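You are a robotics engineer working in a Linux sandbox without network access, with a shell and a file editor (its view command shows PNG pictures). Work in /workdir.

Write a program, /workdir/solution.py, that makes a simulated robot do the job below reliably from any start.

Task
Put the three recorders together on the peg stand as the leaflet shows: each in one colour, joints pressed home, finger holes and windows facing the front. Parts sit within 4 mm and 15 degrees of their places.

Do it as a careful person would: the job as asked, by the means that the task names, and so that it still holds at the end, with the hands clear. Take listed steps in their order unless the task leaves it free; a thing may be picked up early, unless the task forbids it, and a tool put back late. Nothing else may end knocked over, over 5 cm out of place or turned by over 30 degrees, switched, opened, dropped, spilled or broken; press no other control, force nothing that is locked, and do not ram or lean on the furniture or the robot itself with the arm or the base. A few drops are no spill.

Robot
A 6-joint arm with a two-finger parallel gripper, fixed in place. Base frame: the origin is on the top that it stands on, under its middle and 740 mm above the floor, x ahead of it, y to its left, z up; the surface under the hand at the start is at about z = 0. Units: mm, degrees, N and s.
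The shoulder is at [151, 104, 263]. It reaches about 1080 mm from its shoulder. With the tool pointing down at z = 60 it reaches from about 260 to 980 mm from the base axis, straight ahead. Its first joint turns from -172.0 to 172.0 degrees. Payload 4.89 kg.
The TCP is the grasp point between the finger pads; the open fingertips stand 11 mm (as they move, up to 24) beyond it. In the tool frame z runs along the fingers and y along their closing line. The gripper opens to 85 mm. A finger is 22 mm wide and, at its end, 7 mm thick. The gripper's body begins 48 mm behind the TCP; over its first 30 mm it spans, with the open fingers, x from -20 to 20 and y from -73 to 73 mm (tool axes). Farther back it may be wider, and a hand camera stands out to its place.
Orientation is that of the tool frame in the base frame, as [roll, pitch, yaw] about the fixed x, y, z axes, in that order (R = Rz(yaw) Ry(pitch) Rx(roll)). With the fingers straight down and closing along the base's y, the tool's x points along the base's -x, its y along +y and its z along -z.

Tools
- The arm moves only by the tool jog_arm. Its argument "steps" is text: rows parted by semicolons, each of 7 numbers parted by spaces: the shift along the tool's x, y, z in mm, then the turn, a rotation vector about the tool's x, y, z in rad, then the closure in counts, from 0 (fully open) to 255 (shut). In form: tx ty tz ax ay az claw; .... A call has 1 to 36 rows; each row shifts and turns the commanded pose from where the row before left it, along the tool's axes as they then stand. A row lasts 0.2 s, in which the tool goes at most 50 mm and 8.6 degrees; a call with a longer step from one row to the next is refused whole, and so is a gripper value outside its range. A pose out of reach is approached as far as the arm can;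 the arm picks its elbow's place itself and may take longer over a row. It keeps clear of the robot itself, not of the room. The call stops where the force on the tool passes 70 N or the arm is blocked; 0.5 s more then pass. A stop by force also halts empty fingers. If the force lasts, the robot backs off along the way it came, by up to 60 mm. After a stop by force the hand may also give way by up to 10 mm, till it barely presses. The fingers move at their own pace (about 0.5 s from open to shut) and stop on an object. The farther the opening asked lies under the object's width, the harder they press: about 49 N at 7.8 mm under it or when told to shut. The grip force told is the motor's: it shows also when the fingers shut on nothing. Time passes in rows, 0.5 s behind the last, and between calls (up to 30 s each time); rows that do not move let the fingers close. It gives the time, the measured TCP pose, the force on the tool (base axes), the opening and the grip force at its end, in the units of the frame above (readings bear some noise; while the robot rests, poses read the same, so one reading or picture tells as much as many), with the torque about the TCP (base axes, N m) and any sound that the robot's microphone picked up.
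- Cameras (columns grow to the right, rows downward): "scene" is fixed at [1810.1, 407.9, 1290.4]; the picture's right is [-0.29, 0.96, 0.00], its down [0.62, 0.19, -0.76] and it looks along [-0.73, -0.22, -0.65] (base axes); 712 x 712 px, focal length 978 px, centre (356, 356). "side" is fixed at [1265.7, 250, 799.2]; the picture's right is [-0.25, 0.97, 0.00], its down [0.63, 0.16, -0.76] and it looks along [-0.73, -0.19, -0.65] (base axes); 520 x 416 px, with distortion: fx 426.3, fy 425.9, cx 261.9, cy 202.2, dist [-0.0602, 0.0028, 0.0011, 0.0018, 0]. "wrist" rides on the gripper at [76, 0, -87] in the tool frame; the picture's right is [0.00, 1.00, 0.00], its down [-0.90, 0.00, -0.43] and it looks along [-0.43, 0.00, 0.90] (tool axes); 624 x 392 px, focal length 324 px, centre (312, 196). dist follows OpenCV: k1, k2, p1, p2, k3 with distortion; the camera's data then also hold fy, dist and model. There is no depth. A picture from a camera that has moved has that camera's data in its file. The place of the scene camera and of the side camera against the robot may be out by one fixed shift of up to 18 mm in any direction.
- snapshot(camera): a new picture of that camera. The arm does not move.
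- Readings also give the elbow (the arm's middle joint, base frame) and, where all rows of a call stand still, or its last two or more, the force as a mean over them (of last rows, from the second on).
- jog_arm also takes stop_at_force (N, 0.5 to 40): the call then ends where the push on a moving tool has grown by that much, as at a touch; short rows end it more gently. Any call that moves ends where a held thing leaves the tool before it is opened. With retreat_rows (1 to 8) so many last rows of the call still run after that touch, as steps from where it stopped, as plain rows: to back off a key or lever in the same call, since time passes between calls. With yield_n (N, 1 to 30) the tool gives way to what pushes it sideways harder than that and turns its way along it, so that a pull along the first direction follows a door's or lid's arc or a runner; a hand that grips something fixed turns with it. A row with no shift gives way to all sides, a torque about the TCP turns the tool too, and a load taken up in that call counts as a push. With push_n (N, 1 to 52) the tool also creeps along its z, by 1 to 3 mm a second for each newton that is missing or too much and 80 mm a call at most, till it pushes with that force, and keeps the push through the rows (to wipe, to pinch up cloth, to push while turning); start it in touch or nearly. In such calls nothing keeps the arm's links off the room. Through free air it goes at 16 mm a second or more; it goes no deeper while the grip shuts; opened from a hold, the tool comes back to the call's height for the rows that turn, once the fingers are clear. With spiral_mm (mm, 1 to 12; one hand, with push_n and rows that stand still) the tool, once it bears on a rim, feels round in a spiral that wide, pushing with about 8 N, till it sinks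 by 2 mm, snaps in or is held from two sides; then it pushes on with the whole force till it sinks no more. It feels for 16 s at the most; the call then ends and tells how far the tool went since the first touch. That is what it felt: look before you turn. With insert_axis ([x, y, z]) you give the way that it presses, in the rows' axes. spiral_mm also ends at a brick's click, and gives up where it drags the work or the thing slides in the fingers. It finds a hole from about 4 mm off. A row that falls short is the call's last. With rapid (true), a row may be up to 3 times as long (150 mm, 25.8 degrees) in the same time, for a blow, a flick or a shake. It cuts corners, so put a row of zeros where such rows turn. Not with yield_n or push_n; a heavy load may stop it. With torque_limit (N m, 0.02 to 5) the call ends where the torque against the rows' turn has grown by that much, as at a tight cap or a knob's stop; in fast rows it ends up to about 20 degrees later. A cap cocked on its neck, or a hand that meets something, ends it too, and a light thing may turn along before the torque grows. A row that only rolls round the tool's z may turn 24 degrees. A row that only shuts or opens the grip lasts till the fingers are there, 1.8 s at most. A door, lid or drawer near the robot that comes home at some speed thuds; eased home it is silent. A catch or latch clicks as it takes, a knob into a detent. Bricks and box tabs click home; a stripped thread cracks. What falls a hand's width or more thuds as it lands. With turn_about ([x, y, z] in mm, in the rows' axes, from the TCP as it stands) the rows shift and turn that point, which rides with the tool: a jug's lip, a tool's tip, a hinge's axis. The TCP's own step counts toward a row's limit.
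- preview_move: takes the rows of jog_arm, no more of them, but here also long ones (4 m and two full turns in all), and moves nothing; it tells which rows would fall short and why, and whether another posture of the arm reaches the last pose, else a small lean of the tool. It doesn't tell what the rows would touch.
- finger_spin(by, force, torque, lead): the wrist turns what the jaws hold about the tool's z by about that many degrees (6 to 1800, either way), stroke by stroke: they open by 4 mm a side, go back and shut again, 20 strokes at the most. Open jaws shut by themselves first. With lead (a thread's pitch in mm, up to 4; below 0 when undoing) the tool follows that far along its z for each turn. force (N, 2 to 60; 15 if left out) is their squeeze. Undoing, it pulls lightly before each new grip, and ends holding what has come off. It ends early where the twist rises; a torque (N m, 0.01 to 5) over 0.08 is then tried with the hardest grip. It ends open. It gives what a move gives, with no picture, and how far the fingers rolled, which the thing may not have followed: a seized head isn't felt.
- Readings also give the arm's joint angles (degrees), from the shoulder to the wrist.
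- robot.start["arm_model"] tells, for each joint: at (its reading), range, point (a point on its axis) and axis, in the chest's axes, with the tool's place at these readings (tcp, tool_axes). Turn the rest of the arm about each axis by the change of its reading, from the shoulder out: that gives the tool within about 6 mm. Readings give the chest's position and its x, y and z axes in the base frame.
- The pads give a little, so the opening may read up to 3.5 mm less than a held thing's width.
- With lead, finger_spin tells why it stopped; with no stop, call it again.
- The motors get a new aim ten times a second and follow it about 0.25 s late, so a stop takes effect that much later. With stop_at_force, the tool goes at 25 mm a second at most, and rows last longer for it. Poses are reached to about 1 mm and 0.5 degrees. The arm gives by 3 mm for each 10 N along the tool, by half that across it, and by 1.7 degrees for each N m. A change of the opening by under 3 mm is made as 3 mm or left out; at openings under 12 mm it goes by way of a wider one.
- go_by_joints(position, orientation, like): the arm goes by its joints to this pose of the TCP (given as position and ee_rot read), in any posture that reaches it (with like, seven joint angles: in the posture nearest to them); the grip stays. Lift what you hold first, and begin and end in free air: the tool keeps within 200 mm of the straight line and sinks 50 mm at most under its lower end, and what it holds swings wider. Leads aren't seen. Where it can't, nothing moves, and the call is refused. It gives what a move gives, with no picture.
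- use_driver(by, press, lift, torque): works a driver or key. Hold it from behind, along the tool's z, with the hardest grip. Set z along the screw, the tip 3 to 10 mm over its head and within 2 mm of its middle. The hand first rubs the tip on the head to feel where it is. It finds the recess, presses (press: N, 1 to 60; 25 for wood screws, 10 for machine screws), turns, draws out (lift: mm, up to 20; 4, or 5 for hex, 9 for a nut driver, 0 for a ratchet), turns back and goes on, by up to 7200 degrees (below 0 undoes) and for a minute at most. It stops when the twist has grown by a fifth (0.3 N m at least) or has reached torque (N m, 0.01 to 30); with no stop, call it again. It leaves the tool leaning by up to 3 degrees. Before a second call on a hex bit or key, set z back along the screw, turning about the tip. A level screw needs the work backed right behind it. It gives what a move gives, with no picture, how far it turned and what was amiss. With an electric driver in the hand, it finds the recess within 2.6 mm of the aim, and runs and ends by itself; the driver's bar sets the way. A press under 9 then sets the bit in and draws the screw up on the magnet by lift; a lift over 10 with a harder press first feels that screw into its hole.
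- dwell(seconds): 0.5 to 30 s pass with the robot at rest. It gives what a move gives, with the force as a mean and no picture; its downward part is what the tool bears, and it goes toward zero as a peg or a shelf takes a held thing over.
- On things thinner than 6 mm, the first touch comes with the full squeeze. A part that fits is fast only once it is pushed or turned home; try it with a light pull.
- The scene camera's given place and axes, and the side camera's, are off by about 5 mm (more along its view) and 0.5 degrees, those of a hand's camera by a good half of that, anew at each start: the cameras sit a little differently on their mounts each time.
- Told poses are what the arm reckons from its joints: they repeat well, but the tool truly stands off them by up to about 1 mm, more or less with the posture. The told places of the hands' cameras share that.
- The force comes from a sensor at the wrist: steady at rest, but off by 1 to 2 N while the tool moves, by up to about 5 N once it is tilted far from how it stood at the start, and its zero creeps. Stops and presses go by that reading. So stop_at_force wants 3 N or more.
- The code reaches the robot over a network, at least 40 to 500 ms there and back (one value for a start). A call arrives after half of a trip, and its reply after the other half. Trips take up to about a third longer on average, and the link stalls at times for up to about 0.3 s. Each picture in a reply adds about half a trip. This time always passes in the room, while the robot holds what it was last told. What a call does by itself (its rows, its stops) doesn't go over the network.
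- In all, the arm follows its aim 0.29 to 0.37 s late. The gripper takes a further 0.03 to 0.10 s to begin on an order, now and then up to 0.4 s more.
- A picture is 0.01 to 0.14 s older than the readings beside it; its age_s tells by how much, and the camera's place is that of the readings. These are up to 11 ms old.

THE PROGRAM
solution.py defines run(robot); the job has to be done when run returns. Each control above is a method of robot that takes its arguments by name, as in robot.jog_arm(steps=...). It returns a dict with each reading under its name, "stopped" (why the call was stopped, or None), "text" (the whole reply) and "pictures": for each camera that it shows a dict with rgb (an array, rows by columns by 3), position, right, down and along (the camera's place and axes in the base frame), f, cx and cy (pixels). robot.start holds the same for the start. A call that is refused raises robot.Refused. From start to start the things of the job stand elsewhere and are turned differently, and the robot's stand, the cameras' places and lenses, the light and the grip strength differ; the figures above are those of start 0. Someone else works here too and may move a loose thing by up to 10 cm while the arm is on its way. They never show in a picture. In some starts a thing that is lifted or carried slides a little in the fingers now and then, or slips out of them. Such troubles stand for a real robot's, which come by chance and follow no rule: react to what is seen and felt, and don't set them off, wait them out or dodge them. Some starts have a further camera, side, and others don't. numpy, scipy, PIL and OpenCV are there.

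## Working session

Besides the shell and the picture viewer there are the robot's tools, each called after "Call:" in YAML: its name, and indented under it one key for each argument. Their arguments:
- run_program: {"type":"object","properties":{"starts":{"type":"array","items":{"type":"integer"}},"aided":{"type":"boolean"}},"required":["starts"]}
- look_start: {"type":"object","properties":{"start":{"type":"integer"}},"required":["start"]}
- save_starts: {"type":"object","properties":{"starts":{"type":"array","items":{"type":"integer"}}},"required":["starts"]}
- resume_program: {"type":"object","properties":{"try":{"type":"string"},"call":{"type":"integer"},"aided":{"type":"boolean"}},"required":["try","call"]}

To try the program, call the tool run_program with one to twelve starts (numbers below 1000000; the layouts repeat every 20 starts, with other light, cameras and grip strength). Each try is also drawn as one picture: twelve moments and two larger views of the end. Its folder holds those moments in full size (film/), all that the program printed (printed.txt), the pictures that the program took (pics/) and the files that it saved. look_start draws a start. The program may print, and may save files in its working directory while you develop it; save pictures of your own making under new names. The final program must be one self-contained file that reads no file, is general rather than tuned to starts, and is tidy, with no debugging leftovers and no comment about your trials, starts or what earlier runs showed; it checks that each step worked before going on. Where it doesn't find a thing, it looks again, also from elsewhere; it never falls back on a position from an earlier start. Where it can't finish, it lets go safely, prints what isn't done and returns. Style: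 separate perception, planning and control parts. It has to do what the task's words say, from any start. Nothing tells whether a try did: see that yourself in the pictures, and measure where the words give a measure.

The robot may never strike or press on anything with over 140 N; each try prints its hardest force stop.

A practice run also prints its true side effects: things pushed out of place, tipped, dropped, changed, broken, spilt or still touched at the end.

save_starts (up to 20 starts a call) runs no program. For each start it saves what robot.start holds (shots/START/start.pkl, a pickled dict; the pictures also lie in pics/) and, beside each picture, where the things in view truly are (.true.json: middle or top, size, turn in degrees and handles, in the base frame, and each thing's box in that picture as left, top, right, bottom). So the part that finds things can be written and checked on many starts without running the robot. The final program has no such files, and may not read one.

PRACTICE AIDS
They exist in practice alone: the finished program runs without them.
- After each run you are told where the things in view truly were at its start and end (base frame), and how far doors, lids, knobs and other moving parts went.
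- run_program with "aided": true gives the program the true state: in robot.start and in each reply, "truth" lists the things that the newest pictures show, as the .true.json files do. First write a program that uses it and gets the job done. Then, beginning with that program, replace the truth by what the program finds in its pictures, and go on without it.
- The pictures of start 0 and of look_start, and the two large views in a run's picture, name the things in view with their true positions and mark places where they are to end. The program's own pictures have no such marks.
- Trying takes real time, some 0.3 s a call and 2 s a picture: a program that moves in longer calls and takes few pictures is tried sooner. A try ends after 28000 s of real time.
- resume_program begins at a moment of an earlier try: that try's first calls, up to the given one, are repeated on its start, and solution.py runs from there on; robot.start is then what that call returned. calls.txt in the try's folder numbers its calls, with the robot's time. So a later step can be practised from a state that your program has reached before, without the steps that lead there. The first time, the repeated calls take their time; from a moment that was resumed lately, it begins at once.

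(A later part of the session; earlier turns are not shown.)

```bash
cd /workdir/dev/src; cat 40_kinematics.py 44_planner.py
```

```text
# ======================================================================================
# Planning
# ======================================================================================


class Kinematics:
    """Closed-form kinematics of the arm in its elbow-up posture, from the robot's own model."""

    MOVING = [0, 1, 3, 4, 5, 6]

    def __init__(self, start):
        model = start["arm_model"]
        point = np.array(model["point"], float)[self.MOVING]
        axis = np.array(model["axis"], float)[self.MOVING]
        tcp = np.array(model["tcp"], float)
        self.shoulder = point[0] + start["chest position"]
        self.upper = np.linalg.norm(np.cross(point[2] - point[1], axis[1]))
        self.fore = np.linalg.norm(np.cross(point[3] - point[2], axis[1]))
        self.side = (point[4] - point[0]) @ axis[1]
        self.wrist = abs((point[5] - point[4]) @ axis[4])
        self.tool = (tcp - point[4]) @ axis[5]
        limits = np.array(model["range"], float)[self.MOVING]
        self.low = np.maximum(limits[:, 0], [-109, -95, 8, -65, 18, -180])
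        self.high = np.minimum(limits[:, 1], [75, 115, 158, 235, 162, 180])
        self.fence = []  # small balls that the shoulder and the upper arm must not touch

    def keep_off(self, balls):
        self.fence = balls[np.linalg.norm(balls[:, :3] - self.shoulder, axis=1) < 380.0]

    def shoulder_gap(self, pan, lift, balls):
        """The least gap between small balls and the shoulder's housing or the upper arm."""
        if not len(balls):
            return math.inf
        x, y, z = ((balls[:, :3] - self.shoulder) @ rotation(pan * UP) @ rotation([0.0, lift, 0.0])).T
        housing = np.maximum(np.maximum(np.abs(x), np.abs(z)) - 60.0, np.abs(y - 104.0) - 104.0)
        return np.minimum(housing, np.hypot(np.hypot(x, y - 138.0), np.minimum(z, 0.0)) - 45.0).min()

    def joints(self, pose, spare=8.0):
        """Joint angles that reach the pose with this much to spare at the limits, or None."""
        z = pose[:3, 2]
        hub = pose[:3, 3] - self.tool * z - self.shoulder
        radius = math.hypot(hub[0], hub[1])
        if radius < self.side + 40.0:
            return None
        pan = heading(hub) - math.degrees(math.asin(self.side / radius))
        out, across = level(pan), level(pan + 90.0)
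        link = unit(np.cross(z, across))
        a, b = (hub - self.wrist * link) @ out, hub[2] - self.wrist * link[2]
        cosine = (a * a + b * b - self.upper ** 2 - self.fore ** 2) / (2 * self.upper * self.fore)
        if abs(cosine) > 1.0:
            return None
        elbow = math.acos(cosine)
        lift = math.atan2(a, b) - math.atan2(self.fore * math.sin(elbow),
                                             self.upper + self.fore * cosine)
        pitch = math.degrees(lift + elbow - math.atan2(-link[2], link @ out))
        roll = math.degrees(math.atan2(link @ pose[:3, 1], -link @ pose[:3, 0]))
        joints = np.array([pan, math.degrees(lift), math.degrees(elbow), wrap(pitch - 100) + 100,
                           angle_between(z, across), roll])
        off_post = joints[1] - 0.75 * pan + 49.0  # the elbow swings back toward the robot's post
        if min(*(joints - self.low), *(self.high - joints), off_post) <= spare:
            return None
        return joints if self.shoulder_gap(*joints[:2], self.fence) > spare - 4.0 else None

    def chain(self, joints):
        """The tool's pose, and the places of elbow, forearm's end and both wrist joints."""
        lift, elbow, pitch, swing = np.radians(joints[1:5])
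        out, across = level(joints[0]), level(joints[0] + 90.0)
        knee = self.shoulder + self.upper * (math.sin(lift) * out + math.cos(lift) * UP)
        end = knee + self.fore * (math.sin(lift + elbow) * out + math.cos(lift + elbow) * UP)
        link = math.cos(lift + elbow - pitch) * out - math.sin(lift + elbow - pitch) * UP
        hub = end + self.side * across + self.wrist * link
        z = math.cos(swing) * across - math.sin(swing) * np.cross(link, across)
        pose = spun(make_pose(hub + self.tool * z, axes_from(z, -link)), joints[5])
        return pose, np.array([knee, end, end + self.side * across, hub])

    def link_balls(self, joints):
        """Balls that fill the arm from the middle of its upper link to its wrist."""
        tool, (knee, end, bend, hub) = self.chain(joints)
        beside = bend - end
        links = [((self.shoulder + knee) / 2 + beside, knee + beside, 0.0, 60.0),
                 (knee, end, 0.0, 50.0), (end, bend, 15.0, 58.0), (bend, hub, 10.0, 52.0),
                 (hub, hub + 50.0 * tool[:3, 2], 10.0, 50.0)]
        return np.array([(*centre, radius) for first, last, overhang, radius in links
                         for centre in np.linspace(first - overhang * unit(last - first), last,
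                                                   2 + int(np.linalg.norm(last - first) / 40))])

    def bearing(self, point):
        return heading(point - self.shoulder)

    def around(self, azimuth, radius, height):
        """A point in cylinder coordinates about the arm's first joint."""
        return np.append(self.shoulder[:2], height) + radius * level(azimuth)

    def within_reach(self, pose, spare=8.0):
        """The pose, leant outward and drawn inward as far as the arm needs, or None."""
        out = level(self.bearing(pose[:3, 3]))
        for amount in range(0, 25, 3):
            tried = make_pose(pose[:3, 3] - 4.0 * amount * out,
                              rotation(amount * np.cross(out, UP)) @ pose[:3, :3])
            if self.joints(tried, spare) is not None:
                return tried
        return None

    def sweep(self, first, last):
        """Poses on the straight way in joint space between two sets of joint angles."""
        change = np.abs(last - first)
        count = max(1, math.ceil(max(change[:3].sum() / 3.0, change[3:].max() / 6.0)))
        return [self.chain(first + (last - first) * (i + 1) / count)[0] for i in range(count)]


class Planner:
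    """Chooses viewpoints, grasps and routes that keep the arm clear of the things on the table."""

    def __init__(self, kinematics, scene):
        self.kinematics, self.scene = kinematics, scene
        self.blocked = []  # poses of the tool on the way to which the arm met something

    # ---- Clearances ----

    def _body(self, tool, gap, hold=None):
        """Balls on the corners of the hand and in the joint that it holds, which may slide down."""
        corners = apply(tool, hand_corners(gap))
        load = [hold.part.shape.balls(shifted(tool @ hold.offset, -sag * UP))
                for sag in (0.0, 25.0) if hold is not None]
        return np.vstack([np.pad(corners, ((0, 0), (0, 1)))] + load)

    def _hand_room(self, tool, boxes, balls):
        """The least gap between boxes that ride with the tool and any of these balls."""
        centres = apply(invert(tool), balls[:, :3])[:, None]
        outside = np.maximum(np.maximum(boxes[:, 0] - centres, centres - boxes[:, 1]), 0.0)
        return np.min(np.linalg.norm(outside, axis=2) - balls[:, 3:], initial=99.0)

    def risk(self, tool, obstacles):
        """A cost for reaching straight down to this pose; infinite where the arm would touch."""
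        joints, body = self.kinematics.joints(tool), self._body(tool, AJAR)
        if joints is None or np.min(body[:, 2] - self.scene.ground(body[:, :3], 3.0)) < 2.5:
            return math.inf
        links = self.kinematics.link_balls(joints)
        swept = np.vstack([hand_boxes(AJAR), hand_boxes(34.0)[:4], hand_boxes(24.0)[:4]])
        room = min(self._hand_room(shifted(tool, rise * UP), swept, obstacles) for rise in (0, 15, 40))
        card_gap = self.scene.card_gap(np.vstack([body, links]))
        room = min(room, 0.5 * gaps_between(links, obstacles).min(),
                   0.5 * (card_gap if self.scene.cards else max(card_gap, 8.0)))
        if room < 1.5:
            return math.inf
        failures = sum(np.all(np.less(separation(tool, pose), 20.0)) for pose in self.blocked)
        unseen = [max(0.0, 10.0 - self.scene.clearance(balls).min()) for balls in (body, links)]
        lowness = ramp(np.min(links[:, 2] - links[:, 3]), 200.0, 50.0)
        return (150.0 / min(room, 15.0) - 10.0 + 40.0 * failures
                + 0.4 * unseen[0] + (0.04 + 0.4 * lowness) * unseen[1])

    def headroom(self, tool, gap, hold, obstacles):
        """Below zero where this pose is not well above everything that is or may come near it."""
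        joints, body = self.kinematics.joints(tool, spare=-3.0), self._body(tool, gap, hold)
        if joints is None:
            return -math.inf
        links = self.kinematics.link_balls(joints)
        near = cdist(body[:, :2], obstacles[:, :2]) < 100.0
        tops = np.max(near * (obstacles[:, 2] + obstacles[:, 3]), axis=1, initial=STAND_SIZE[2])
        return min(np.min(body[:, 2] - body[:, 3] - tops) - 20.0,
                   self.scene.clearance(body).min() - 10.0,
                   self.scene.card_gap(np.vstack([body, links])) - 15.0,
                   np.min(gaps_between(links, obstacles), initial=99.0) - 15.0)

    # ---- Routes ----

    def above(self, tool, gap, hold=None):
        """The lowest pose straight over this one that has headroom, as far as the arm reaches."""
        obstacles = self.scene.obstacles()
        while (self.headroom(tool, gap, hold, obstacles) < 0.0
               and self.kinematics.joints(shifted(tool, 10.0 * UP)) is not None):
            tool = shifted(tool, 10.0 * UP)
        return tool

    def route(self, start, goal, gap, hold):
        """Poses that lead up, across at the lowest height that has headroom, and down."""
        obstacles, ends = self.scene.obstacles(), [start, goal]
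        best, most, lowest = None, -math.inf, min(start[2, 3], goal[2, 3])
        for height in np.arange(lowest, max(lowest + 1.0, 600.0), 20.0):
            for i, pose in enumerate((start, goal)):
                spare = -4.0 if self.kinematics.joints(pose) is None else 8.0
                raised = self.kinematics.within_reach(shifted(pose, (height - pose[2, 3]) * UP), spare)
                if raised is not None and height > pose[2, 3]:
                    ends[i] = raised
            first, last = (self.kinematics.joints(pose, spare=-8.0) for pose in ends)
            if first is None or last is None:
                continue
            across = ends[:1] + self.kinematics.sweep(first, last)
            room = min(self.headroom(pose, gap, hold, obstacles) for pose in across[::-2] + ends[:1])
            if room > most + 5.0 or room >= 0.0:
                best, most = across + [goal], room
            if room >= 0.0:
                break
        return best

    # ---- Viewpoints ----

    def lookouts(self, pan):
        """Poses for looking down from all sides and from high up, with the shoulder at rest."""
        pan = max(pan, self.kinematics.low[0] + 18.0)  # else the raised arm meets the robot's post
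        for roll in np.linspace(-147.0, 147.0, 7):
            pitch, swing = (54.0, 90.0) - 14.0 * level(roll)[:2]
            yield self.kinematics.chain(np.array([pan, 0.0, 62.0, pitch, swing, roll]))[0]

    def stations(self, first):
        """Places to look round: the given one, then others over the table, the nearest first."""
        bearing = self.kinematics.bearing(first)
        others = [self.kinematics.around(bearing + turn, radius, 0.0)
                  for turn in range(-70, 71, 35) for radius in (400.0, 720.0)]
        others.sort(key=lambda place: np.linalg.norm(place - first))
        return [first] + [place for place in others if np.linalg.norm((place - first)[:2]) > 150.0]

    def ring(self, centre, height, offset, count=5):
        """Poses all round a place on the table, with the camera looking in."""
        bearing = self.kinematics.bearing(centre)
        poses = []
        for azimuth in bearing + 166.0 + np.linspace(-140.0, 140.0, count):
            wanted = make_pose(np.append(centre[:2], height) + offset * level(azimuth),
                               hand_down(azimuth))
            tries = (self.kinematics.within_reach(shifted(wanted, outward * level(bearing)))
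                     for outward in (0, -40, 40, -80, 80, -120, 120, -180, 180))
            poses += itertools.islice((pose for pose in tries if pose is not None), 1)
        return poses

    def close_view(self, target, azimuth, part):
        """A pose from which the camera has a free sight of a joint from about this side, or None."""
        obstacles, others = self.scene.obstacles(), self.scene.joint_balls(part)
        others = others[np.linalg.norm(others[:, :2] - target[:2], axis=1) > 8.0] + [0, 0, 0, 6.0]
        ways = itertools.product((230, 280, 340, 420), (40, 50, 60), (0, 15, -15, 30, -30), (0, 15))
        for distance, elevation, side, tip in sorted(ways, key=lambda way: np.abs(way) @ (1, 5, 3, 2)):
            axes = hand_down(azimuth + side, 62.0 - elevation - tip)
            eye = target + distance * (math.cos(math.radians(elevation)) * level(azimuth + side)
                                       + math.sin(math.radians(elevation)) * UP)
            tool = make_pose(eye - axes @ CAMERA, axes)
            if (self.kinematics.joints(tool) is not None and not hidden(target[None], eye, others)[0]
                    and self.headroom(tool, WIDE, None, obstacles) >= 0.0):
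                return tool
        return None

    # ---- Grasps ----

    def upright_grasp(self, part, goal):
        """The best hold on a standing joint for taking it to this upright pose, or None."""
        obstacles = self.scene.obstacles(part)
        beside = [obstacles[np.linalg.norm(obstacles[:, :2] - pose[:2, 3], axis=1) > 8.0]
                  for pose in (part.pose, goal)]
        best, least = None, math.inf
        for lean, azimuth in itertools.product((0, 12, -12, 24, -24, 36, -36), range(-180, 180, 6)):
            cost = (max(lean, -1.3 * lean) * (0.3 if part.shape is FOOT else 0.8)
                    + min(abs(azimuth), 60) / 15.0)
            if cost >= least:
                continue
            hold = Hold(part, invert(make_pose(part.shape.grip * UP, hand_down(azimuth, lean))))
            take, put = hold.tool_for(part.pose), hold.tool_for(goal)
            for tool, rise, price in ((take, 50, math.inf), (take, 150, 12.0), (put, 120, math.inf)):
                if self.kinematics.joints(shifted(tool, rise * UP)) is None:
                    cost += price
            for tool, things in zip((take, put), beside):
                if cost < least:
                    cost += self.risk(tool, things)
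            if cost < least:
                best, least = hold, cost
        return best

    def _slanting_hold(self, part, pose, slant, side, place, roll=0.0, height=12.0):
        """A hold on a lying joint: the fingers cross its bore at this place and under this angle."""
        frame = spun(make_pose(pose[:3, 3], axes_from(pose[:3, 2], UP)), roll)
        tool = frame @ make_pose([height, 0.0, place + height / math.tan(math.radians(slant))],
                                 hand_down(90 - 90 * side, side * slant))
        return Hold(part, invert(tool) @ pose)

    def _lying_grasp(self, part, obstacles, slant, side):
        """The cost of the best hold with this slant on a lying joint, and that hold."""
        length, own = part.shape.length, part.shape.balls(part.pose)
        best, least = None, math.inf
        for roll, height, place in itertools.product(
                (0, 8, -8, 16, -16), (12.0, 15.5, 19.0), np.arange(10.0, 0.75 * length, 4.0)):
            cost = (0.2 * abs(roll) + 0.25 * abs(slant - 45) + 0.2 * (height - 12.0) ** 2
                    + (side < 0) * 2.0 + 0.15 * abs(place - 0.45 * length))
            if cost >= least:
                continue
            hold = self._slanting_hold(part, part.pose, slant, side, place, roll, height)
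            tool = hold.tool_for(part.pose)
            if (self._hand_room(tool, hand_boxes(AJAR), own) > 4.0
                    and self.kinematics.joints(shifted(tool, 120.0 * UP)) is not None):
                cost += self.risk(tool, obstacles)
                if cost < least:
                    best, least = hold, cost
        return least, best

    def _lying_grasps(self, part, obstacles):
        return sorted((self._lying_grasp(part, obstacles, slant, side)
                       for slant in (35, 45, 55, 70, 90, 105, 120) for side in (1, -1)),
                      key=lambda grasp: grasp[0])

    def gets_harder(self, part):
        """Whether the growing recorders will be in the way of taking this lying joint."""
        now, later = (self._lying_grasps(part, obstacles)[0][0] for obstacles in
                      (self.scene.obstacles(part), self.scene.last_obstacles(part)))
        return now + 10.0 < later

    def righting_grasp(self, part):
        """A hold on a lying joint for standing it up, else for laying it elsewhere; or None."""
        grasps = self._lying_grasps(part, self.scene.obstacles(part))
        for cost, hold in grasps:
            if cost < grasps[0][0] + 20.0 and self.standing_place(hold, part.middle) is not None:
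                return hold
        return grasps[0][1]

    # ---- Cards in the shoulder's way ----

    def _swing_room(self, pose, pans):
        """The least gap that the shoulder leaves to a card with this pose as the arm swings."""
        rim = card_rim(pose)
        return min(self.kinematics.shoulder_gap(pan, lift, rim)
                   for pan in pans for lift in range(-30, 46, 15))

    def clear_place(self, card):
        """Where to slide a card that bars the arm from working round the stand, else None."""
        stand = self.scene.stand.pose
        bearing = 0.0 if stand is None else self.kinematics.bearing(stand[:3, 3])
        if self._swing_room(card.pose, bearing + np.arange(-65.0, 15.0, 3.0)) > 3.0:
            return None
        pose, along = card.pose, card.pose[:3, 1] * [1, 1, 0]
        outward = along * np.sign(along @ (pose[:3, 3] - self.kinematics.shoulder))
        while self._swing_room(pose, range(-100, 50, 3)) < 8.0:
            pose = shifted(pose, 3.0 * outward)
        return pose

    def _pinch_room(self, card, tool, shift, others):
        """The least gap that the arm leaves to anything as it reaches for a card and slides it."""
        room = self._hand_room(tool, hand_boxes(AJAR), card_rim(card.pose))
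        back = -PINCH_DEPTH * tool[:3, 2]
        for moved, away in itertools.product((0, shift), (0, back, back + 25 * UP, back + 50 * UP)):
            pose = shifted(tool, moved + away)
            joints = self.kinematics.joints(pose)
            if joints is None:
                return 0.0
            room = min(room, 0.5 * self._hand_room(pose, hand_boxes(AJAR), others),
                       0.5 * gaps_between(self.kinematics.link_balls(joints), others).min(initial=99.0))
        return room

    def card_grasp(self, card, shift):
        """A pose of the tool that pinches a card's upper edge and can go this far with it, or None."""
        others = np.vstack([self.scene.obstacles(), self.scene.card_rims(card)])
        best, least = None, math.inf
        for place, slant, side in itertools.product(range(-195, 196, 39), range(-75, 76, 15), (1, -1)):
            axes = axes_from(-CARD_RISE, level(90.0 * side)) @ rotation([0.0, slant, 0.0])
            tool = card.pose @ make_pose(0.98 * CARD_RISE + place * level(90.0), axes)
            cost = abs(place) / 40.0 + abs(slant) / 10.0
            if cost < least:
                room = self._pinch_room(card, tool, shift, others)
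                if room > 4.0 and cost + 200.0 / room < least:
                    best, least = tool, cost + 200.0 / room
        return best

    # ---- Places to leave a joint ----

    def _place(self, hold, then, rest, near):
        """A resting pose on the bare table that suits this hold and the next one, or None."""
        if apply(hold.tool_for(rest), hand_corners(AJAR))[:, 2].min() < 2.5:
            return None
        obstacles = self.scene.obstacles(hold.part)
        later = np.vstack([obstacles, self.scene.last_obstacles(hold.part)])
        wanted = 70.0 if rest[2, 2] > 0.9 else 50.0 + 0.5 * hold.part.shape.length
        places = []
        for place, room in self.scene.space.bare_places(0.65 * wanted):
            room = min(room, cdist(place[None, :2], obstacles[:, :2]).min() - 25.0)
            if room > 0.65 * wanted and self.scene.ground(place, 0.6 * wanted) == 0.0:
                radius = np.linalg.norm((place - self.kinematics.shoulder)[:2])
                places.append((0.02 * np.linalg.norm((place - near)[:2]) + 0.4 * max(0, wanted - room)
                               + 0.05 * max(0, abs(radius - 570) - 130), place))
        best, least = None, 40.0
        for detour, place in sorted(places, key=lambda item: item[0]):
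            for turn in range(0, 360, 20) if detour + 1.0 < least else ():
                pose, cost = spun(make_pose(place), turn) @ rest, detour
                for tool, things in ((hold.tool_for(pose), obstacles), (then.tool_for(pose), later)):
                    usable = cost < least and self.kinematics.joints(shifted(tool, 150.0 * UP)) is not None
                    cost += self.risk(tool, things) if usable else math.inf
                if cost < least:
                    best, least = pose, cost
        return best

    def standing_place(self, hold, near):
        from_above = Hold(hold.part, invert(make_pose(hold.part.shape.grip * UP, hand_down(0.0))))
        return self._place(hold, from_above, np.eye(4), near)

    def lying_place(self, hold, near):
        """Where to lay the held joint so that a slanting hold can then stand it up, or None."""
        shape, fingers = hold.part.shape, hold.offset[2, :3]
        axes = axes_from(level(0.0), UP) @ axes_from(UP, 0.01 * level(0.0) - fingers).T
        rest = make_pose([-0.5 * shape.length, 0.0, shape.radius + 2.0], axes)
        slanting = self._slanting_hold(hold.part, rest, 45, 1, 0.5 * shape.length, height=15.0)
        return self._place(hold, slanting, rest, near)


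class MouthSearch:
    """Chooses where to offer a held joint to its seat next, from where it has met a rim."""

    def __init__(self, tool):
        steps = np.arange(-9.0, 9.1, 0.5)
        self.offsets = np.array([(x, y, 0.0) for x in steps for y in steps])
        across = self.offsets @ tool[:3, 1]  # in this direction the pads leave little doubt
        self.chance = np.exp(-np.hypot(np.linalg.norm(self.offsets, axis=1) / 2.5, across / 1.5))

    def best(self):
        return self.offsets[np.argmax(self.chance)]

    def miss(self, offset, play, hint):
        """It met a rim at this offset; hint points toward the mouth, as far as the hand felt."""
        ways = self.offsets - offset
        far = ramp(np.linalg.norm(ways, axis=1), 0.7 * play, 1.8 * play)
        self.chance *= (0.01 + far) * np.exp(unit(ways) @ hint)

    def near(self, offset, play):
        """The mouth is likely to be within this distance of the offset."""
        self.chance *= 0.1 + ramp(np.linalg.norm(self.offsets - offset, axis=1), 2.0 * play, play)
```

```bash
cd /workdir/dev/src; cat 50_control.py; sed -n 1,250p 60_job.py
```

```text
# ======================================================================================
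# Control
# ======================================================================================


class Setback(Exception):
    """A step did not work out; it may work after a new look."""


class Impasse(Setback):
    """A step did not work out, and doing it again will not help."""


class Arm:
    """Moves the tool through poses and keeps the newest readings."""

    STIFFNESS = 2.3  # N for each mm that the aim lies beyond a rigid thing

    def __init__(self, robot):
        self.robot, self.reading = robot, robot.start
        self.aim, self.claw = self.pose, 0
        self.snapped = False  # a snap has been heard since the fingers last shut

    @property
    def pose(self):
        axes = Rotation.from_euler("xyz", self.reading["ee_rot"], degrees=True).as_matrix()
        return make_pose(self.reading["position"], axes)

    @property
    def joints(self):
        return np.array(self.reading["joint angles"])[Kinematics.MOVING]

    @property
    def gap(self):
        return float(self.reading["finger_gap"])

    @property
    def push(self):
        """The force with which the tool bears down, plus the sensor's drift."""
        return float(self.reading["force"][2])

    @property
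    def wrench(self):
        """Force and torque (N mm) on the tool, plus the sensor's drift."""
        return np.array([self.reading["force"], np.multiply(self.reading["ft_torque"], 1000.0)])

    def touch_point(self, unloaded, height):
        """Where at this height the push acts that has come on top of an unloaded wrench."""
        force, torque = self.wrench - unloaded
        under = (height - self.pose[2, 3]) * UP
        aside = np.cross(UP, torque - np.cross(under, force)) / max(force[2], 5.0)
        return self.pose[:3, 3] + under + aside

    @property
    def holding(self):
        return self.claw == 255 and self.gap > 10.0

    def weigh(self):
        """The push, read at rest."""
        self.reading = self.robot.dwell(seconds=0.5)
        return self.push

    def picture(self):
        return self.robot.snapshot(camera="wrist")["pictures"]["wrist"]

    def _jog(self, poses, **options):
        """One row to each pose; tells whether all were run without a stop."""
        for first in range(0, len(poses), 36):
            batch = poses[first:first + 36]
            steps = [np.append((invert(a) @ b)[:3, 3], np.radians(turn_between(a, b)))
                     for a, b in zip([self.aim] + batch, batch)]
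            rows = [" ".join(f"{value:.5f}" for value in step) + f" {self.claw}" for step in steps]
            self.reading = self.robot.jog_arm(steps="; ".join(rows), **options)
            self.snapped |= "snap" in str(self.reading.get("heard"))
            if self.reading["stopped"]:
                self.aim = self.pose
                return False
            self.aim = batch[-1]
        return True

    def follow(self, waypoints, step=40.0):
        """Go through free air from one pose to the next."""
        poses = []
        for waypoint in waypoints:
            poses += line(poses[-1] if poses else self.aim, waypoint, step)
        if not self._jog(poses + poses[-1:]):
            raise Setback(f"the arm was stopped ({self.reading['stopped']})")
        distance, angle = separation(self.pose, self.aim)
        if distance > 2.5 or angle > 1.0:
            self.aim = self.pose
        if distance > 15.0 or angle > 5.0:
            raise Setback("the arm fell short of its aim")

    def settle(self, goal):
        """Go straight to a pose in free air, and make up for what the arm stays off it sideways."""
        self.follow([goal], step=25.0)
        for _ in range(3):
            if np.linalg.norm((self.pose - goal)[:2, 3]) < 0.5 and separation(self.pose, goal)[1] < 0.3:
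                break
            self.aim = self.pose
            self.follow([goal])

    def feel(self, shift, force, step=2.0):
        """Go this far, or until the push has grown by this force; tells whether it did."""
        return not self._jog(line(self.aim, shifted(self.aim, shift), step), stop_at_force=force)

    def lower(self, depth, force, step=2.0):
        return self.feel(-depth * UP, force, step)

    def bear_down(self, depth):
        """Lower the aim while the tool is in touch (or raise it, for a depth below zero)."""
        poses = line(self.aim, shifted(self.aim, -depth * UP), 4.0)
        self._jog(poses + poses[-1:])

    def ease_off(self, unloaded):
        """Raise the aim until the tool barely bears down; it never pulls."""
        for _ in range(4):
            if self.push - unloaded > 5.0:
                self.bear_down((2.5 + unloaded - self.push) / (1.25 * self.STIFFNESS))

    def open(self, gap):
        claw = max(round(3.0 * (WIDE - gap)), 0)
        if claw != self.claw:
            self.claw = claw
            self._jog([self.aim] * 2)

    def shut(self):
        self.claw, self.snapped = 255, False
        self._jog([self.aim] * 2)


# ======================================================================================
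# The job
# ======================================================================================

ATTEMPTS = 7
PROBES = 15        # at so many places a joint is offered to its seat before a new look
TURN_LIMIT = 9.0   # a recorder with a joint whose front is off by more is turned right
SHIFT_LIMIT = 2.8  # a joint that is farther off its seat is set right


class Job:
    def __init__(self, robot):
        self.arm = Arm(robot)
        self.scene = Scene()
        self.kinematics = Kinematics(robot.start)
        self.planner = Planner(self.kinematics, self.scene)
        self.troubles = (Setback, robot.Refused)
        self.lookouts = list(self.planner.lookouts(self.arm.joints[0]))
        self.hold = None

    # ---- Going and looking ----

    def go(self, goal):
        route = self.planner.route(self.arm.aim, goal, self.arm.gap, self.hold)
        if route is None:
            raise Setback("no route leads there")
        self.arm.follow(route)

    def reaches(self, viewpoint):
        """Try to go to a viewpoint; tells whether the camera got there."""
        if viewpoint is None:
            return False
        try:
            self.go(viewpoint)
        except self.troubles:
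            return False
        return True

    def look(self):
        view = View(self.arm.picture(), self.scene.mount, self.arm.pose, self.arm.gap)
        self.scene.take_in(view)
        return view

    def look_around(self, centre, height, offset, count=5):
        """Go round a place, beginning at the nearer end of the ring, and yield the pictures."""
        poses = self.planner.ring(centre, height, offset, count)
        ways = [abs(self.kinematics.joints(pose) - self.arm.joints).max() for pose in poses]
        for pose in poses if ways[:1] < ways[-1:] else reversed(poses):
            if self.reaches(self.planner.above(pose, self.arm.gap, self.hold)):
                yield self.look()

    def overview(self):
        """Look for cards from where the arm first stood, without swinging its shoulder."""
        self.arm.open(WIDE)
        self.scene.views = []
        for pose in self.lookouts:
            if self.reaches(pose):
                self.look()
        self.scene.find_cards(self.kinematics.shoulder)
        self.kinematics.keep_off(self.scene.card_rims())

    def find_stand(self, near):
        for place in self.planner.stations(near):
            if any(view.dots >= 2 for view in self.look_around(place, 440.0, 0.0, 4)):
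                return
        raise Setback("the peg stand is nowhere to be seen")

    def examine(self, centres, height=390.0):
        """Look at places from all sides, for boards, joints and free space."""
        self.arm.open(WIDE)
        views = [view for centre in centres for view in self.look_around(centre, height, height / 3)]
        if len(views) < 3:
            return
        for centre in centres:
            self.scene.find_boards(centre, 300.0)
        self.scene.find_joints(centres)
        for view in views:
            self.scene.carve(view)

    def survey(self):
        scene = self.scene
        self.find_stand(self.arm.pose[:3, 3])
        views = list(self.look_around(scene.stand.pose[:3, 3], 400.0, 100.0))
        if sum(view.dots >= 2 for view in views) < 2:
            raise Setback("the peg stand does not show well")
        centre = scene.stand.pose[:3, 3]
        scene.space = FreeSpace(centre, views)
        scene.find_boards(centre, 620.0)
        if not scene.cards:
            scene.find_cards(self.kinematics.shoulder)
        examined = [centre]
        for spare in self.planner.stations(centre)[:7]:
            if scene.missing():
                boards = [pose[:3, 3] for pose in scene.boards
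                          if cdist([pose[:3, 3]], examined).min() > 100.0]
                places = sorted(boards, key=self.kinematics.bearing) or [spare]
                self.examine(places)
                examined += places
        for view in views:
            scene.carve(view)

    def search(self, part):
        """Find a joint anew: from close by where it was last seen, then farther and farther off."""
        scene = self.scene
        part.lose()
        scene.views = []
        first = (scene.stand.pose[:3, 3] if part.last_seen is None else part.last_seen) * [1, 1, 0]
        stations = self.planner.stations(first)
        for places, height in (([first], 240.0), (stations, 390.0), (stations[:5], 300.0)):
            for place in places:
                self.examine([place], height)
                if part.pose is not None:
                    return
        raise Impasse("it is nowhere to be seen")

    def find_front(self, part):
        """Look at a standing joint from the likeliest sides until its holes show."""
        target = part.pose[:3, 3] + part.shape.marks[0][0] * UP
        untried = np.ones(len(FRONT_ANGLES), bool)
        while not part.front_known:
            promise = front_promise(part.evidence)
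            if not untried.any():
                part.pose = spun(make_pose(part.pose[:3, 3]), FRONT_ANGLES[np.argmax(promise)])
                return
            azimuth = FRONT_ANGLES[untried][np.argmax(promise[untried])]
            untried &= np.abs(wrap(FRONT_ANGLES - azimuth)) > 25.0
            if self.reaches(self.planner.close_view(target, azimuth, part)):
                self.confirm(part)

    def confirm(self, part):
        """Check in a new picture that a loose joint is where it was, and refine its pose."""
        view = self.look()
        if not self.scene.covers(view, part):
            return
        pose = (self.scene.sight if part.upright else self.scene.sight_lying)(part, view)
        if pose is None:
            part.lose()
            raise Setback("it is no longer where it was")
        part.pose = pose

    # ---- Making room for the shoulder ----

    def slide(self, card, goal):
        """Pinch a card by its upper edge and draw it over the table to this place."""
        arm, shift = self.arm, (goal - card.pose)[:3, 3] * [1, 1, 0]
        tool = self.planner.card_grasp(card, shift)
        if tool is None:
            raise Setback("the hand cannot take it")
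        back = -PINCH_DEPTH * tool[:3, 2]
        self.go(self.planner.above(shifted(tool, back), arm.gap))
        arm.open(AJAR)
        arm.follow([shifted(tool, back)], step=20.0)
        try:
            if arm.feel(-back, 5.0, step=5.0):
                raise Setback("the hand met something on its way to it")
            arm.shut()
            stuck = arm.feel(shift, 15.0, step=4.0)
            card.pose = shifted(card.pose, (arm.pose - tool)[:3, 3] * [1, 1, 0])
            self.kinematics.keep_off(self.scene.card_rims())
            if stuck:
                raise Setback("it does not slide")
        finally:
            arm.open(AJAR)
            arm.follow([shifted(arm.aim, back)], step=15.0)

    def arrange_cards(self, goal_of):
        """Slide cards to their goals until pictures show none that has one; gives those left."""
        for rounds_left in (3, 2, 1, 0):
            self.overview()
            goals = {card: goal_of(card) for card in self.scene.cards}
            amiss = [card for card, goal in goals.items() if goal is not None]
            if not amiss or not rounds_left:
                return amiss
            for card in amiss:
                card.home = card.pose if card.home is None else card.home
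                self.attempt(functools.partial(self.slide, goal=goals[card]), card, tries=1)

    def make_room(self):
        """Move cards out of the shoulder's way. One that stays there is light and will yield."""
        stayed = self.arrange_cards(self.planner.clear_place)
        self.kinematics.keep_off(self.scene.card_rims(*stayed))

    def put_cards_back(self):
        if any(card.home is not None for card in self.scene.cards):
            self.arrange_cards(lambda card: card.home if card.astray else None)

    # ---- Taking and leaving ----

    def approach(self, hold):
        """Bring the open fingers over a loose joint, with a look from high up and one from near."""
        part, planned = hold.part, hold.tool_for(hold.part.pose)
        self.go(self.planner.above(planned, WIDE))
        self.arm.open(AJAR)
        for _ in range(2):
            before = part.pose
            self.confirm(part)
            if not part.upright:  # the hand does not follow a lying joint's roll
                hold.offset = spun(hold.offset, turn_between(before, part.pose)[2])
            if separation(hold.tool_for(part.pose), planned)[1] > 15.0:
                raise Setback("it is turned otherwise than it seemed")
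            self.arm.follow([shifted(hold.tool_for(part.pose), hold.rise * UP)], step=25.0)

    def grip(self, hold):
        """From straight above: reach down round the joint and shut the fingers on it."""
        part, arm = hold.part, self.arm
        tool = hold.tool_for(part.pose)
        arm.settle(shifted(tool, hold.rise * UP))
        if arm.lower(hold.rise, 6.0, step=5.0):
            self.planner.blocked.append(tool)
            raise Setback("the hand met something on its way down")
        arm.shut()
        self.scene.views = []
        if not 16.0 < arm.gap < 2 * part.shape.radius + 3.0:
            raise Setback("the fingers did not close on it")
        self.hold = Hold(part, centred(invert(arm.pose) @ part.pose), part.pose,
                         hold.fits_seat and part.front_known)

    def take(self, hold):
        part, arm = hold.part, self.arm
        self.approach(hold)
        unloaded = arm.weigh()
        try:
            self.grip(hold)
        finally:
            part.lose()
        arm.follow([shifted(arm.aim, 8.0 * UP)], step=4.0)
        if unloaded - arm.weigh() > 3.0:
            arm.follow([shifted(arm.aim, -8.0 * UP)], step=4.0)
            self.hold = None
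            raise Setback("something else comes up with it")
        arm.follow([shifted(arm.aim, 37.0 * UP)], step=12.0)

    def hover(self, pose):
        """Bring the held joint over a pose and see how it sits in the fingers."""
        self.go(self.planner.above(self.hold.tool_for(pose), self.arm.gap, self.hold))
        view = self.look()
        if not self.arm.holding:
            raise Setback("it slipped out of the fingers")
        self.scene.sight_held(self.hold, view)
        return view

    def release(self, unloaded):
        """Let go of a joint that rests on something, and rise clear of it."""
        hold, arm = self.hold, self.arm
        arm.ease_off(unloaded)
        hold.part.pose = arm.pose @ hold.offset
        self.hold, self.scene.views = None, []
        arm.open(AJAR)
        arm.follow([shifted(arm.aim, hold.rise * UP)], step=15.0)
```

```bash
cd /workdir/dev/src; sed -n 251,500p 60_job.py; cat ../x_log.py ../x_fault.py
```

```text
    def put_down(self):
        """Leave the held joint on the bare table, standing if it can; else where it came from."""
        hold, arm = self.hold, self.arm
        pose = self.planner.standing_place(hold, hold.part.last_seen)
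        if pose is None:
            pose = self.planner.lying_place(hold, hold.part.last_seen)
        if pose is None:
            pose = hold.origin
        self.hover(pose)
        arm.settle(shifted(hold.tool_for(pose), 25.0 * UP))
        unloaded = arm.push
        if not arm.lower(40.0, 3.5, step=1.5) or not arm.holding:
            raise Setback("it did not meet the table")
        self.release(unloaded)
        hold.part.pose = pose

    def stand_up(self, part):
        """See to it that the joint is found and stands upright."""
        if self.hold is not None:
            self.put_down()
        for _ in range(3):
            if part.pose is None or not part.upright:
                self.search(part)
            if part.upright:
                return
            hold = self.planner.righting_grasp(part)
            if hold is None:
                raise Setback("it lies where the hand cannot take it")
            self.take(hold)
            self.put_down()
        raise Setback("it does not stay upright")

    def fetch(self, part):
        self.stand_up(part)
        self.find_front(part)
        direct = self.planner.upright_grasp(part, self.scene.seat(part))
        hold = direct or self.planner.upright_grasp(part, part.pose)
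        if hold is None:
            raise Impasse("it stands where the hand cannot take it")
        hold.fits_seat = hold is direct
        self.take(hold)
        if not self.hold.fits_seat:
            raise Setback("it has to stand elsewhere first")

    # ---- Fitting ----

    def shortfall(self):
        """How far the held joint still is above its place, unless it has slid in the fingers."""
        return (self.arm.pose @ self.hold.offset)[2, 3] - self.hold.part.shape.home

    def line_up(self):
        """Bring the held joint over its seat, and see there that the stand has not moved."""
        hold, scene = self.hold, self.scene
        if not self.hover(scene.seat(hold.part)).dots:
            self.find_stand(scene.stand.pose[:3, 3])
        if np.linalg.norm((hold.tool_for(scene.seat(hold.part)) - self.arm.pose)[:2, 3]) > 8.0:
            self.hover(scene.seat(hold.part))

    def enters(self, unloaded, known_rim):
        """Lower the held joint into touch; tells whether it is in the mouth or a push gets it in.

        At the height of a rim that it has met before, the push is a light one.
        """
        arm, travel = self.arm, self.hold.part.shape.travel
        for _ in range(4):
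            if not arm.lower(self.shortfall() - travel + 20.0, 4.0) or not arm.holding:
                break
            touched = self.shortfall()
            if touched < travel - 3.0:
                return True
            arm.bear_down(2.5)
            if touched - self.shortfall() > 1.2 and arm.push - unloaded < 3.0:
                continue  # it only grazed something
            force = 20.0 if touched < known_rim - 2.0 else 9.0
            for _ in range(8):
                if touched - self.shortfall() < 4.5 and arm.push - unloaded < force:
                    arm.bear_down(2.5)
            return touched - self.shortfall() >= 4.5
        raise Setback("it did not meet its seat")

    def engage(self):
        """Set the held joint into the mouth of its seat; gives the push read while unloaded.

        Where it meets a rim, it is lifted and set down a little aside, so that nothing is dragged.
        """
        hold, arm, shape = self.hold, self.arm, self.hold.part.shape
        seat, search, rims = self.scene.seat(hold.part), MouthSearch(arm.pose), []
        peg = max(PEG_TOP - shape.home - shape.travel, 0.0)  # how far it stands out of the mouth
        height = shape.travel + peg + 45.0
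        for _ in range(PROBES):
            arm.settle(shifted(hold.tool_for(seat), search.best() + height * UP))
            unloaded, wrench = arm.push, arm.wrench
            if self.enters(unloaded, min(rims, default=math.inf)):
                return unloaded
            rims.append(self.shortfall())
            end = (arm.pose @ hold.offset)[:3, 3]
            aside, lever = (end - seat[:3, 3]) * [1, 1, 0], arm.touch_point(wrench, end[2]) - end
            hint = 1.5 * lever / max(np.linalg.norm(lever), 9.0)
            if not peg:
                search.miss(aside, MOUTH_PLAY, hint)
            elif rims[-1] > shape.travel + peg / 2:
                search.miss(aside, PEG_PLAY, np.zeros(3))
            else:
                search.near(aside, PEG_PLAY)
                search.miss(aside, MOUTH_PLAY, -hint)
            height = max(*rims, shape.travel + peg) + 6.0
            arm.follow([shifted(arm.pose, (height - rims[-1]) * UP)], step=15.0)
        raise Setback("it did not enter its seat")

    def press_home(self, unloaded):
        """Push the held joint down until it snaps in or will go no farther, and let go of it."""
        arm, part = self.arm, self.hold.part
        if not (part.felt_home or arm.snapped):
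            arm.lower(max(self.shortfall(), 1.0), 25.0, step=5.0)
        for _ in range(40):
            part.felt_home |= arm.snapped
            firm = part.shape.firm if self.shortfall() < 2.0 else 58.0
            if part.felt_home or arm.push - unloaded > firm or not arm.holding:
                break
            arm.bear_down(3.0)
        if not part.felt_home and self.shortfall() > part.shape.travel - 4.0:
            raise Setback("it does not go down")
        part.mounted = True
        self.release(unloaded)
        part.pose = self.scene.seat(part)

    def inspect(self, part):
        """A mounted joint's shift off its seat and its turn off the front, as far as they show."""
        target = self.scene.seat(part)[:3, 3] + part.shape.marks[0][0] * UP
        shift = None
        for side in (0, 30, -30):
            front = heading(self.scene.stand.pose[:3, 0])
            if self.reaches(self.planner.close_view(target, front + side, part)):
                seen, turn = self.scene.sight_mounted(part, self.look())
                shift = shift if seen is None else seen
                if turn is not None:
                    return shift, turn
        return shift, None

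    def true_up(self, part):
        """Look at a newly mounted joint and those under it; press, right and turn what is amiss."""
        for _ in range(3):
            shifts, turns = zip(*[self.inspect(joint) for joint in self.scene.below(part) + [part]])
            if shifts[-1] is None and not part.felt_home:
                part.lose()
                raise Setback("it does not show on the stand")
            shift = np.zeros(3) if shifts[-1] is None else shifts[-1]
            turns = [turn for turn in turns if turn is not None] or [0.0]
            twist = -(max(turns) + min(turns)) / 2 * (np.abs(turns).max() > TURN_LIMIT)
            if np.linalg.norm(shift) < SHIFT_LIMIT and abs(twist) < 3.0:
                return
            seat = self.scene.seat(part)
            part.pose = shifted(seat, shift)
            hold = self.planner.upright_grasp(part, spun(seat, twist))
            if hold is None:
                return
            self.go(self.planner.above(hold.tool_for(part.pose), self.arm.gap))
            self.arm.open(AJAR)
            unloaded = self.arm.push
            self.grip(hold)
            self.arm.follow([self.hold.tool_for(spun(shifted(seat, shift * UP), twist))])
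            self.press_home(unloaded)

    def mount(self, part):
        hold = self.hold
        if not part.mounted:
            if hold is None or hold.part is not part or not hold.fits_seat or hold.misses > 1:
                self.fetch(part)
            self.line_up()
            self.press_home(self.engage())
        self.true_up(part)

    # ---- The whole ----

    def recover(self):
        """After a setback: rise out of any touch, and note a joint that has left the fingers."""
        arm = self.arm
        if self.hold is not None and not arm.holding:
            self.hold.part.last_seen = arm.pose[:3, 3]
            self.hold = None
        if self.hold is not None:
            self.hold.misses += 1
        with contextlib.suppress(*self.troubles):
            if self.hold is None:
                arm.open(max(AJAR, arm.gap))
            arm.follow([self.planner.above(arm.aim, arm.gap, self.hold)], step=15.0)

    def attempt(self, step, *parts, tries=ATTEMPTS):
        """Do a step, going back to it after setbacks; tells whether it was done."""
        for _ in range(tries):
            try:
                step(*parts)
                return True
            except Exception as trouble:
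                print(*parts, trouble, sep=": ")
                self.recover()
                if isinstance(trouble, Impasse):
                    break
        return False

    def mount_all(self, shape):
        """Mount the joints of one kind whose seats are ready, those that stand first."""
        scene = self.scene
        ready = [part for part in scene.parts if part.shape is shape and not part.mounted
                 and all(lower.mounted for lower in scene.below(part))]
        for part in scene.parts if ready and shape is not FOOT else ():
            if part.pose is not None and not part.upright and self.planner.gets_harder(part):
                self.attempt(self.stand_up, part)
        for part in sorted(ready, key=lambda part: part.pose is None or not part.upright):
            self.attempt(self.mount, part)

    def assemble(self):
        self.attempt(self.make_room, tries=2)
        if not self.attempt(self.survey):
            return
        for shape in SHAPES * 2:  # what is left over gets another turn once the rest is out of its way
            self.mount_all(shape)
        for part in self.scene.parts:
            if part.shape is HEAD and part.mounted:
                self.attempt(self.mount, part)

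    def finish(self):
        """Leave whatever is still held, take the hand away and tell what is not done."""
        if self.hold is not None:
            self.attempt(lambda: self.hold is None or self.put_down())
        self.attempt(self.put_cards_back, tries=2)
        rise = max(480.0 - self.arm.aim[2, 3], 0.0)
        self.reaches(self.kinematics.within_reach(shifted(self.arm.aim, rise * UP)))
        for part in self.scene.parts:
            if not part.mounted:
                print(f"Not done: the {part} is not on the stand.")
        for card in self.scene.cards:
            if card.astray:
                print(f"Not done: a {card} is not back in its place.")


def run(robot):
    job = Job(robot)
    job.attempt(job.assemble, tries=1)
    job.finish()


# ---- dev logging ----
import pickle, time, traceback
_run = run
def run(robot):
    f = open('log.txt', 'w'); log = []; st = {'r': robot.start, 'n': 0, 'truth': []}
    np.set_printoptions(precision=1, suppress=True, linewidth=220)
    def say(*a): print(f"[{st['n']} t{st['r']['t']:.0f}]", *a, file=f); f.flush()
    def strip(r):
        r = dict(r); r['pictures'] = {k: {a: b for a, b in v.items() if a != 'rgb'} for k, v in (r.get('pictures') or {}).items()}; return r
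    class R:
        start = robot.start; Refused = robot.Refused
        def __getattr__(s, name):
            def call(**k):
                st['n'] += 1
                try: r = getattr(robot, name)(**k)
                except robot.Refused as x: st['n'] -= 1; say('EVENT REFUSED', x); raise
                e = strip(r); e.update(n=st['n'], call=name, args=k)
                if name == 'snapshot': e['last'] = strip(st['r']); st['truth'] = r.get('truth') or []
                else: st['r'] = r
                if r.get('stopped') and not k.get('stop_at_force') or r.get('heard') not in (None, '', 'snap') or 'left' in str(r.get('stopped')): say('EVENT', r.get('stopped'), r.get('heard'), r['position'], r['finger_gap'])
                log.append(e); return r
            return call
    def ps(p): return 'None' if p is None else f"{p[:3,3]} yaw{heading(p[:3,0]):.0f} tilt{angle_between(p[:3,2],UP):.1f}"
    def terr(part, pose):
        c = [t for t in st['truth'] or [] if part.shape.name + ' joint' in t['name']]
        if not c or pose is None: return ''
        m = apply(pose, part.shape.length / 2 * UP); t = min(c, key=lambda t: np.linalg.norm(m - t['centre']))
        return f"ERR{m - t['centre']} y{wrap(heading(pose[:3,0]) - t['yaw'] + 90):.0f} T{t['tilt']}"
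    def wrap_(cls, name, after=None, before=None):
        old = getattr(cls, name)
        def new(self, *a, **k):
            b = before(self, *a, **k) if before else None
            t0 = time.process_time(); r = old(self, *a, **k)
            if after: after(self, r, b, time.process_time() - t0, *a, **k)
            return r
        setattr(cls, name, new)
    global fit_outline
    _fo = fit_outline
    def fit_outline(*a, **k):
        r = _fo(*a, **k); st['score'] = r[1]; st['scores'] = st.get('scores', [])[-200:] + [r[1]]; return r
    def tag(**k): log[-1].setdefault('tags', []).append(k)
    def hs(h): 
        t = invert(h.offset); return f"tcp{t[:3,3]} az{heading(t[:3,1]) + 90:.0f} lean{math.degrees(math.asin(max(-1, min(1, -t[2,0])))):.0f}"
    wrap_(Scene, 'find_boards', lambda s, r, b, dt, *a: say('boards', [ps(p) for p in s.boards], f'{dt:.1f}s'))
    wrap_(Scene, 'find_joints', lambda s, r, b, dt, *a: (st.update(quiet=0), say('joints', f'{dt:.1f}s', *[f"\n    {p} {ps(p.pose)} front={p.front_known} {terr(p, p.pose)}" for p in b if p.pose is not None], '\n    missing', len(s.missing()))),
          lambda s, *a: (st.update(quiet=1), tag(kind='find', centre=a[0], views=len(s.views), boards=list(s.boards), parts=[(p.pose, p.mounted) for p in s.parts]), s.missing())[2])
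    wrap_(Scene, 'sight', lambda s, r, b, dt, part, view: st.get('quiet') or (tag(kind='sight', part=s.parts.index(part), guess=b, pose=r, parts=[p.pose for p in s.parts]), say('sight', part, ps(r), f"s{st['score']:.2f}", part.front_known, terr(part, r))), lambda s, part, view: part.pose.copy())
    wrap_(Scene, 'sight_held', lambda s, r, b, dt, hold, view: (tag(kind='held', part=s.parts.index(hold.part), guess=b, offset=hold.offset, parts=[p.pose for p in s.parts]), say('held', hold.part, r, f"s{np.array(st['scores'][:2] + [max(st['scores'])]) * 10} dots{view.dots}", (hold.offset - b)[:3, 3], b[:3, :3] @ turn_between(b, hold.offset), terr(hold.part, view.tool @ b), '->', terr(hold.part, view.tool @ hold.offset))), lambda s, hold, view: st.update(scores=[]) or hold.offset.copy())
    wrap_(Scene, 'sight_mounted', lambda s, r, b, dt, part, view: (tag(kind='mounted', part=s.parts.index(part), parts=[p.pose for p in s.parts]), say('mounted', part, r[0], 'turn', r[1] and round(r[1], 1), f"s{st['score']:.2f}", terr(part, s.seat(part)))))
    wrap_(StandTracker, 'update', lambda s, r, b, dt, v: len(s.stays) > b and say('STAND', ps(s.pose)), lambda s, v: len(s.stays))
    wrap_(Planner, 'upright_grasp', lambda s, r, b, dt, part, goal: say('grasp', part, r and hs(r), f'{dt:.1f}s'))
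    wrap_(Planner, 'righting_grasp', lambda s, r, b, dt, part: say('righting', part, r and hs(r), f'{dt:.1f}s'))
    wrap_(Planner, 'gets_harder', lambda s, r, b, dt, part: say('harder', part, r, f'{dt:.1f}s'))
    wrap_(Scene, 'find_cards', lambda s, r, b, dt, c: say('cards', [ps(c.pose) for c in s.cards], f'{dt:.1f}s'))
    wrap_(Planner, 'card_grasp', lambda s, r, b, dt, c, sh: say('pinch', ps(c.pose), sh, ps(r), r is not None and s.kinematics.joints(r), f'{dt:.1f}s'))
    wrap_(Scene, 'sight_lying', lambda s, r, b, dt, part, view: (tag(kind='lying', part=s.parts.index(part), guess=b, pose=r, parts=[p.pose for p in s.parts]), say('lying', part, ps(r), f"s{st['score']:.2f}", terr(part, r))), lambda s, part, view: part.pose.copy())
    wrap_(Planner, '_place', lambda s, r, b, dt, *a: say('parking', ps(r), f'{dt:.1f}s'))
    def feel(name):
        def after(s, r, b, dt, *a, **k):
            j = st['job']; h = j.hold
            say('  ', name, *[np.array(x) for x in a], r, 'F', np.array(s.reading['force']), f"gap{s.gap}", f"short{j.shortfall():.1f}" if h else s.pose[:3, 3] - s.aim[:3, 3], s.reading.get('heard') or '', s.reading['text'][-300:] if name == 'feel_for_hole' else '')
        return after
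    for n in ('feel', 'bear_down', 'shut'): wrap_(Arm, n, feel(n))
    wrap_(MouthSearch, 'miss', lambda s, r, b, dt, *a: say('MISS', *a, 'next', s.best()))
    wrap_(Job, '__init__', lambda s, *a: st.update(job=s))
    wrap_(Job, 'recover', None, lambda s: say('RECOVER', traceback.format_exc().strip().split('\n')[-1] if 'Setback' in traceback.format_exc().strip().split('\n')[-1] else traceback.format_exc()))
    try: _run(R())
    except Exception: say('CRASH', traceback.format_exc())
    say('END', [str(p) for p in st['job'].scene.parts if not p.mounted], st['job'].scene.mount.error)
    pickle.dump([strip(robot.start)] + log, open('log.pkl', 'wb')); f.close()


# ---- dev faults ----
import os, re
_n = int(re.findall(r'start(\d+)', os.getcwd())[-1])
_kind = {2: 'offset', 3: 'yaw', 4: 'drop', 5: 'drop', 6: 'drop', 7: 'lean'}.get(_n // 100)
_rng = np.random.default_rng(_n)
_done = set()
_line_up, _hover = Job.line_up, Job.hover
def line_up(self):
    h = self.hold; p = h.part
    if _kind == 'drop' and p.shape not in _done and _rng.random() < 0.6:
        _done.add(p.shape)
        route = self.planner.route(self.arm.aim, self.planner.above(h.tool_for(self.scene.seat(p)), self.arm.gap, h), self.arm.gap, h)
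        self.arm.follow(route[:max(1, int(len(route) * _rng.uniform(0.1, 0.9)))])
        self.arm.open(50); self.arm.shut()
        raise Setback("INJECTED drop")
    _line_up(self)
    if p in _done: return
    _done.add(p)
    if _kind == 'offset':
        d = np.array([_rng.choice([-1, 1]) * _rng.uniform(2, 5), _rng.uniform(-1.5, 1.5), 0])
        h.offset = shifted(h.offset, d); open('inj.txt', 'a').write(f'{p} {d} {self.arm.pose[:3,:3] @ d}\n')
    if _kind == 'yaw':
        d = _rng.choice([-1, 1]) * {FOOT: 25, MIDDLE: 14 * (p.colour == 'red'), HEAD: 18 * (p.colour != 'red')}[p.shape]
        h.offset = spun(h.offset, d); open('inj.txt', 'a').write(f'{p} {d}\n')
        self.go(self.planner.above(h.tool_for(self.scene.seat(p)), self.arm.gap, h))
Job.line_up = line_up
_release = Job.release
def release(self, unloaded):
    p = self.hold.part
    if _kind == 'lean' and p.mounted and p.shape is (MIDDLE if p.colour == 'blue' else HEAD) and (p, 0) not in _done:
        _done.add((p, 0)); self.arm.ease_off(unloaded)
        self.arm.follow([shifted(self.arm.aim, 5 * level(_rng.uniform(0, 360)))], step=2)
    _release(self, unloaded)
Job.release = release
```

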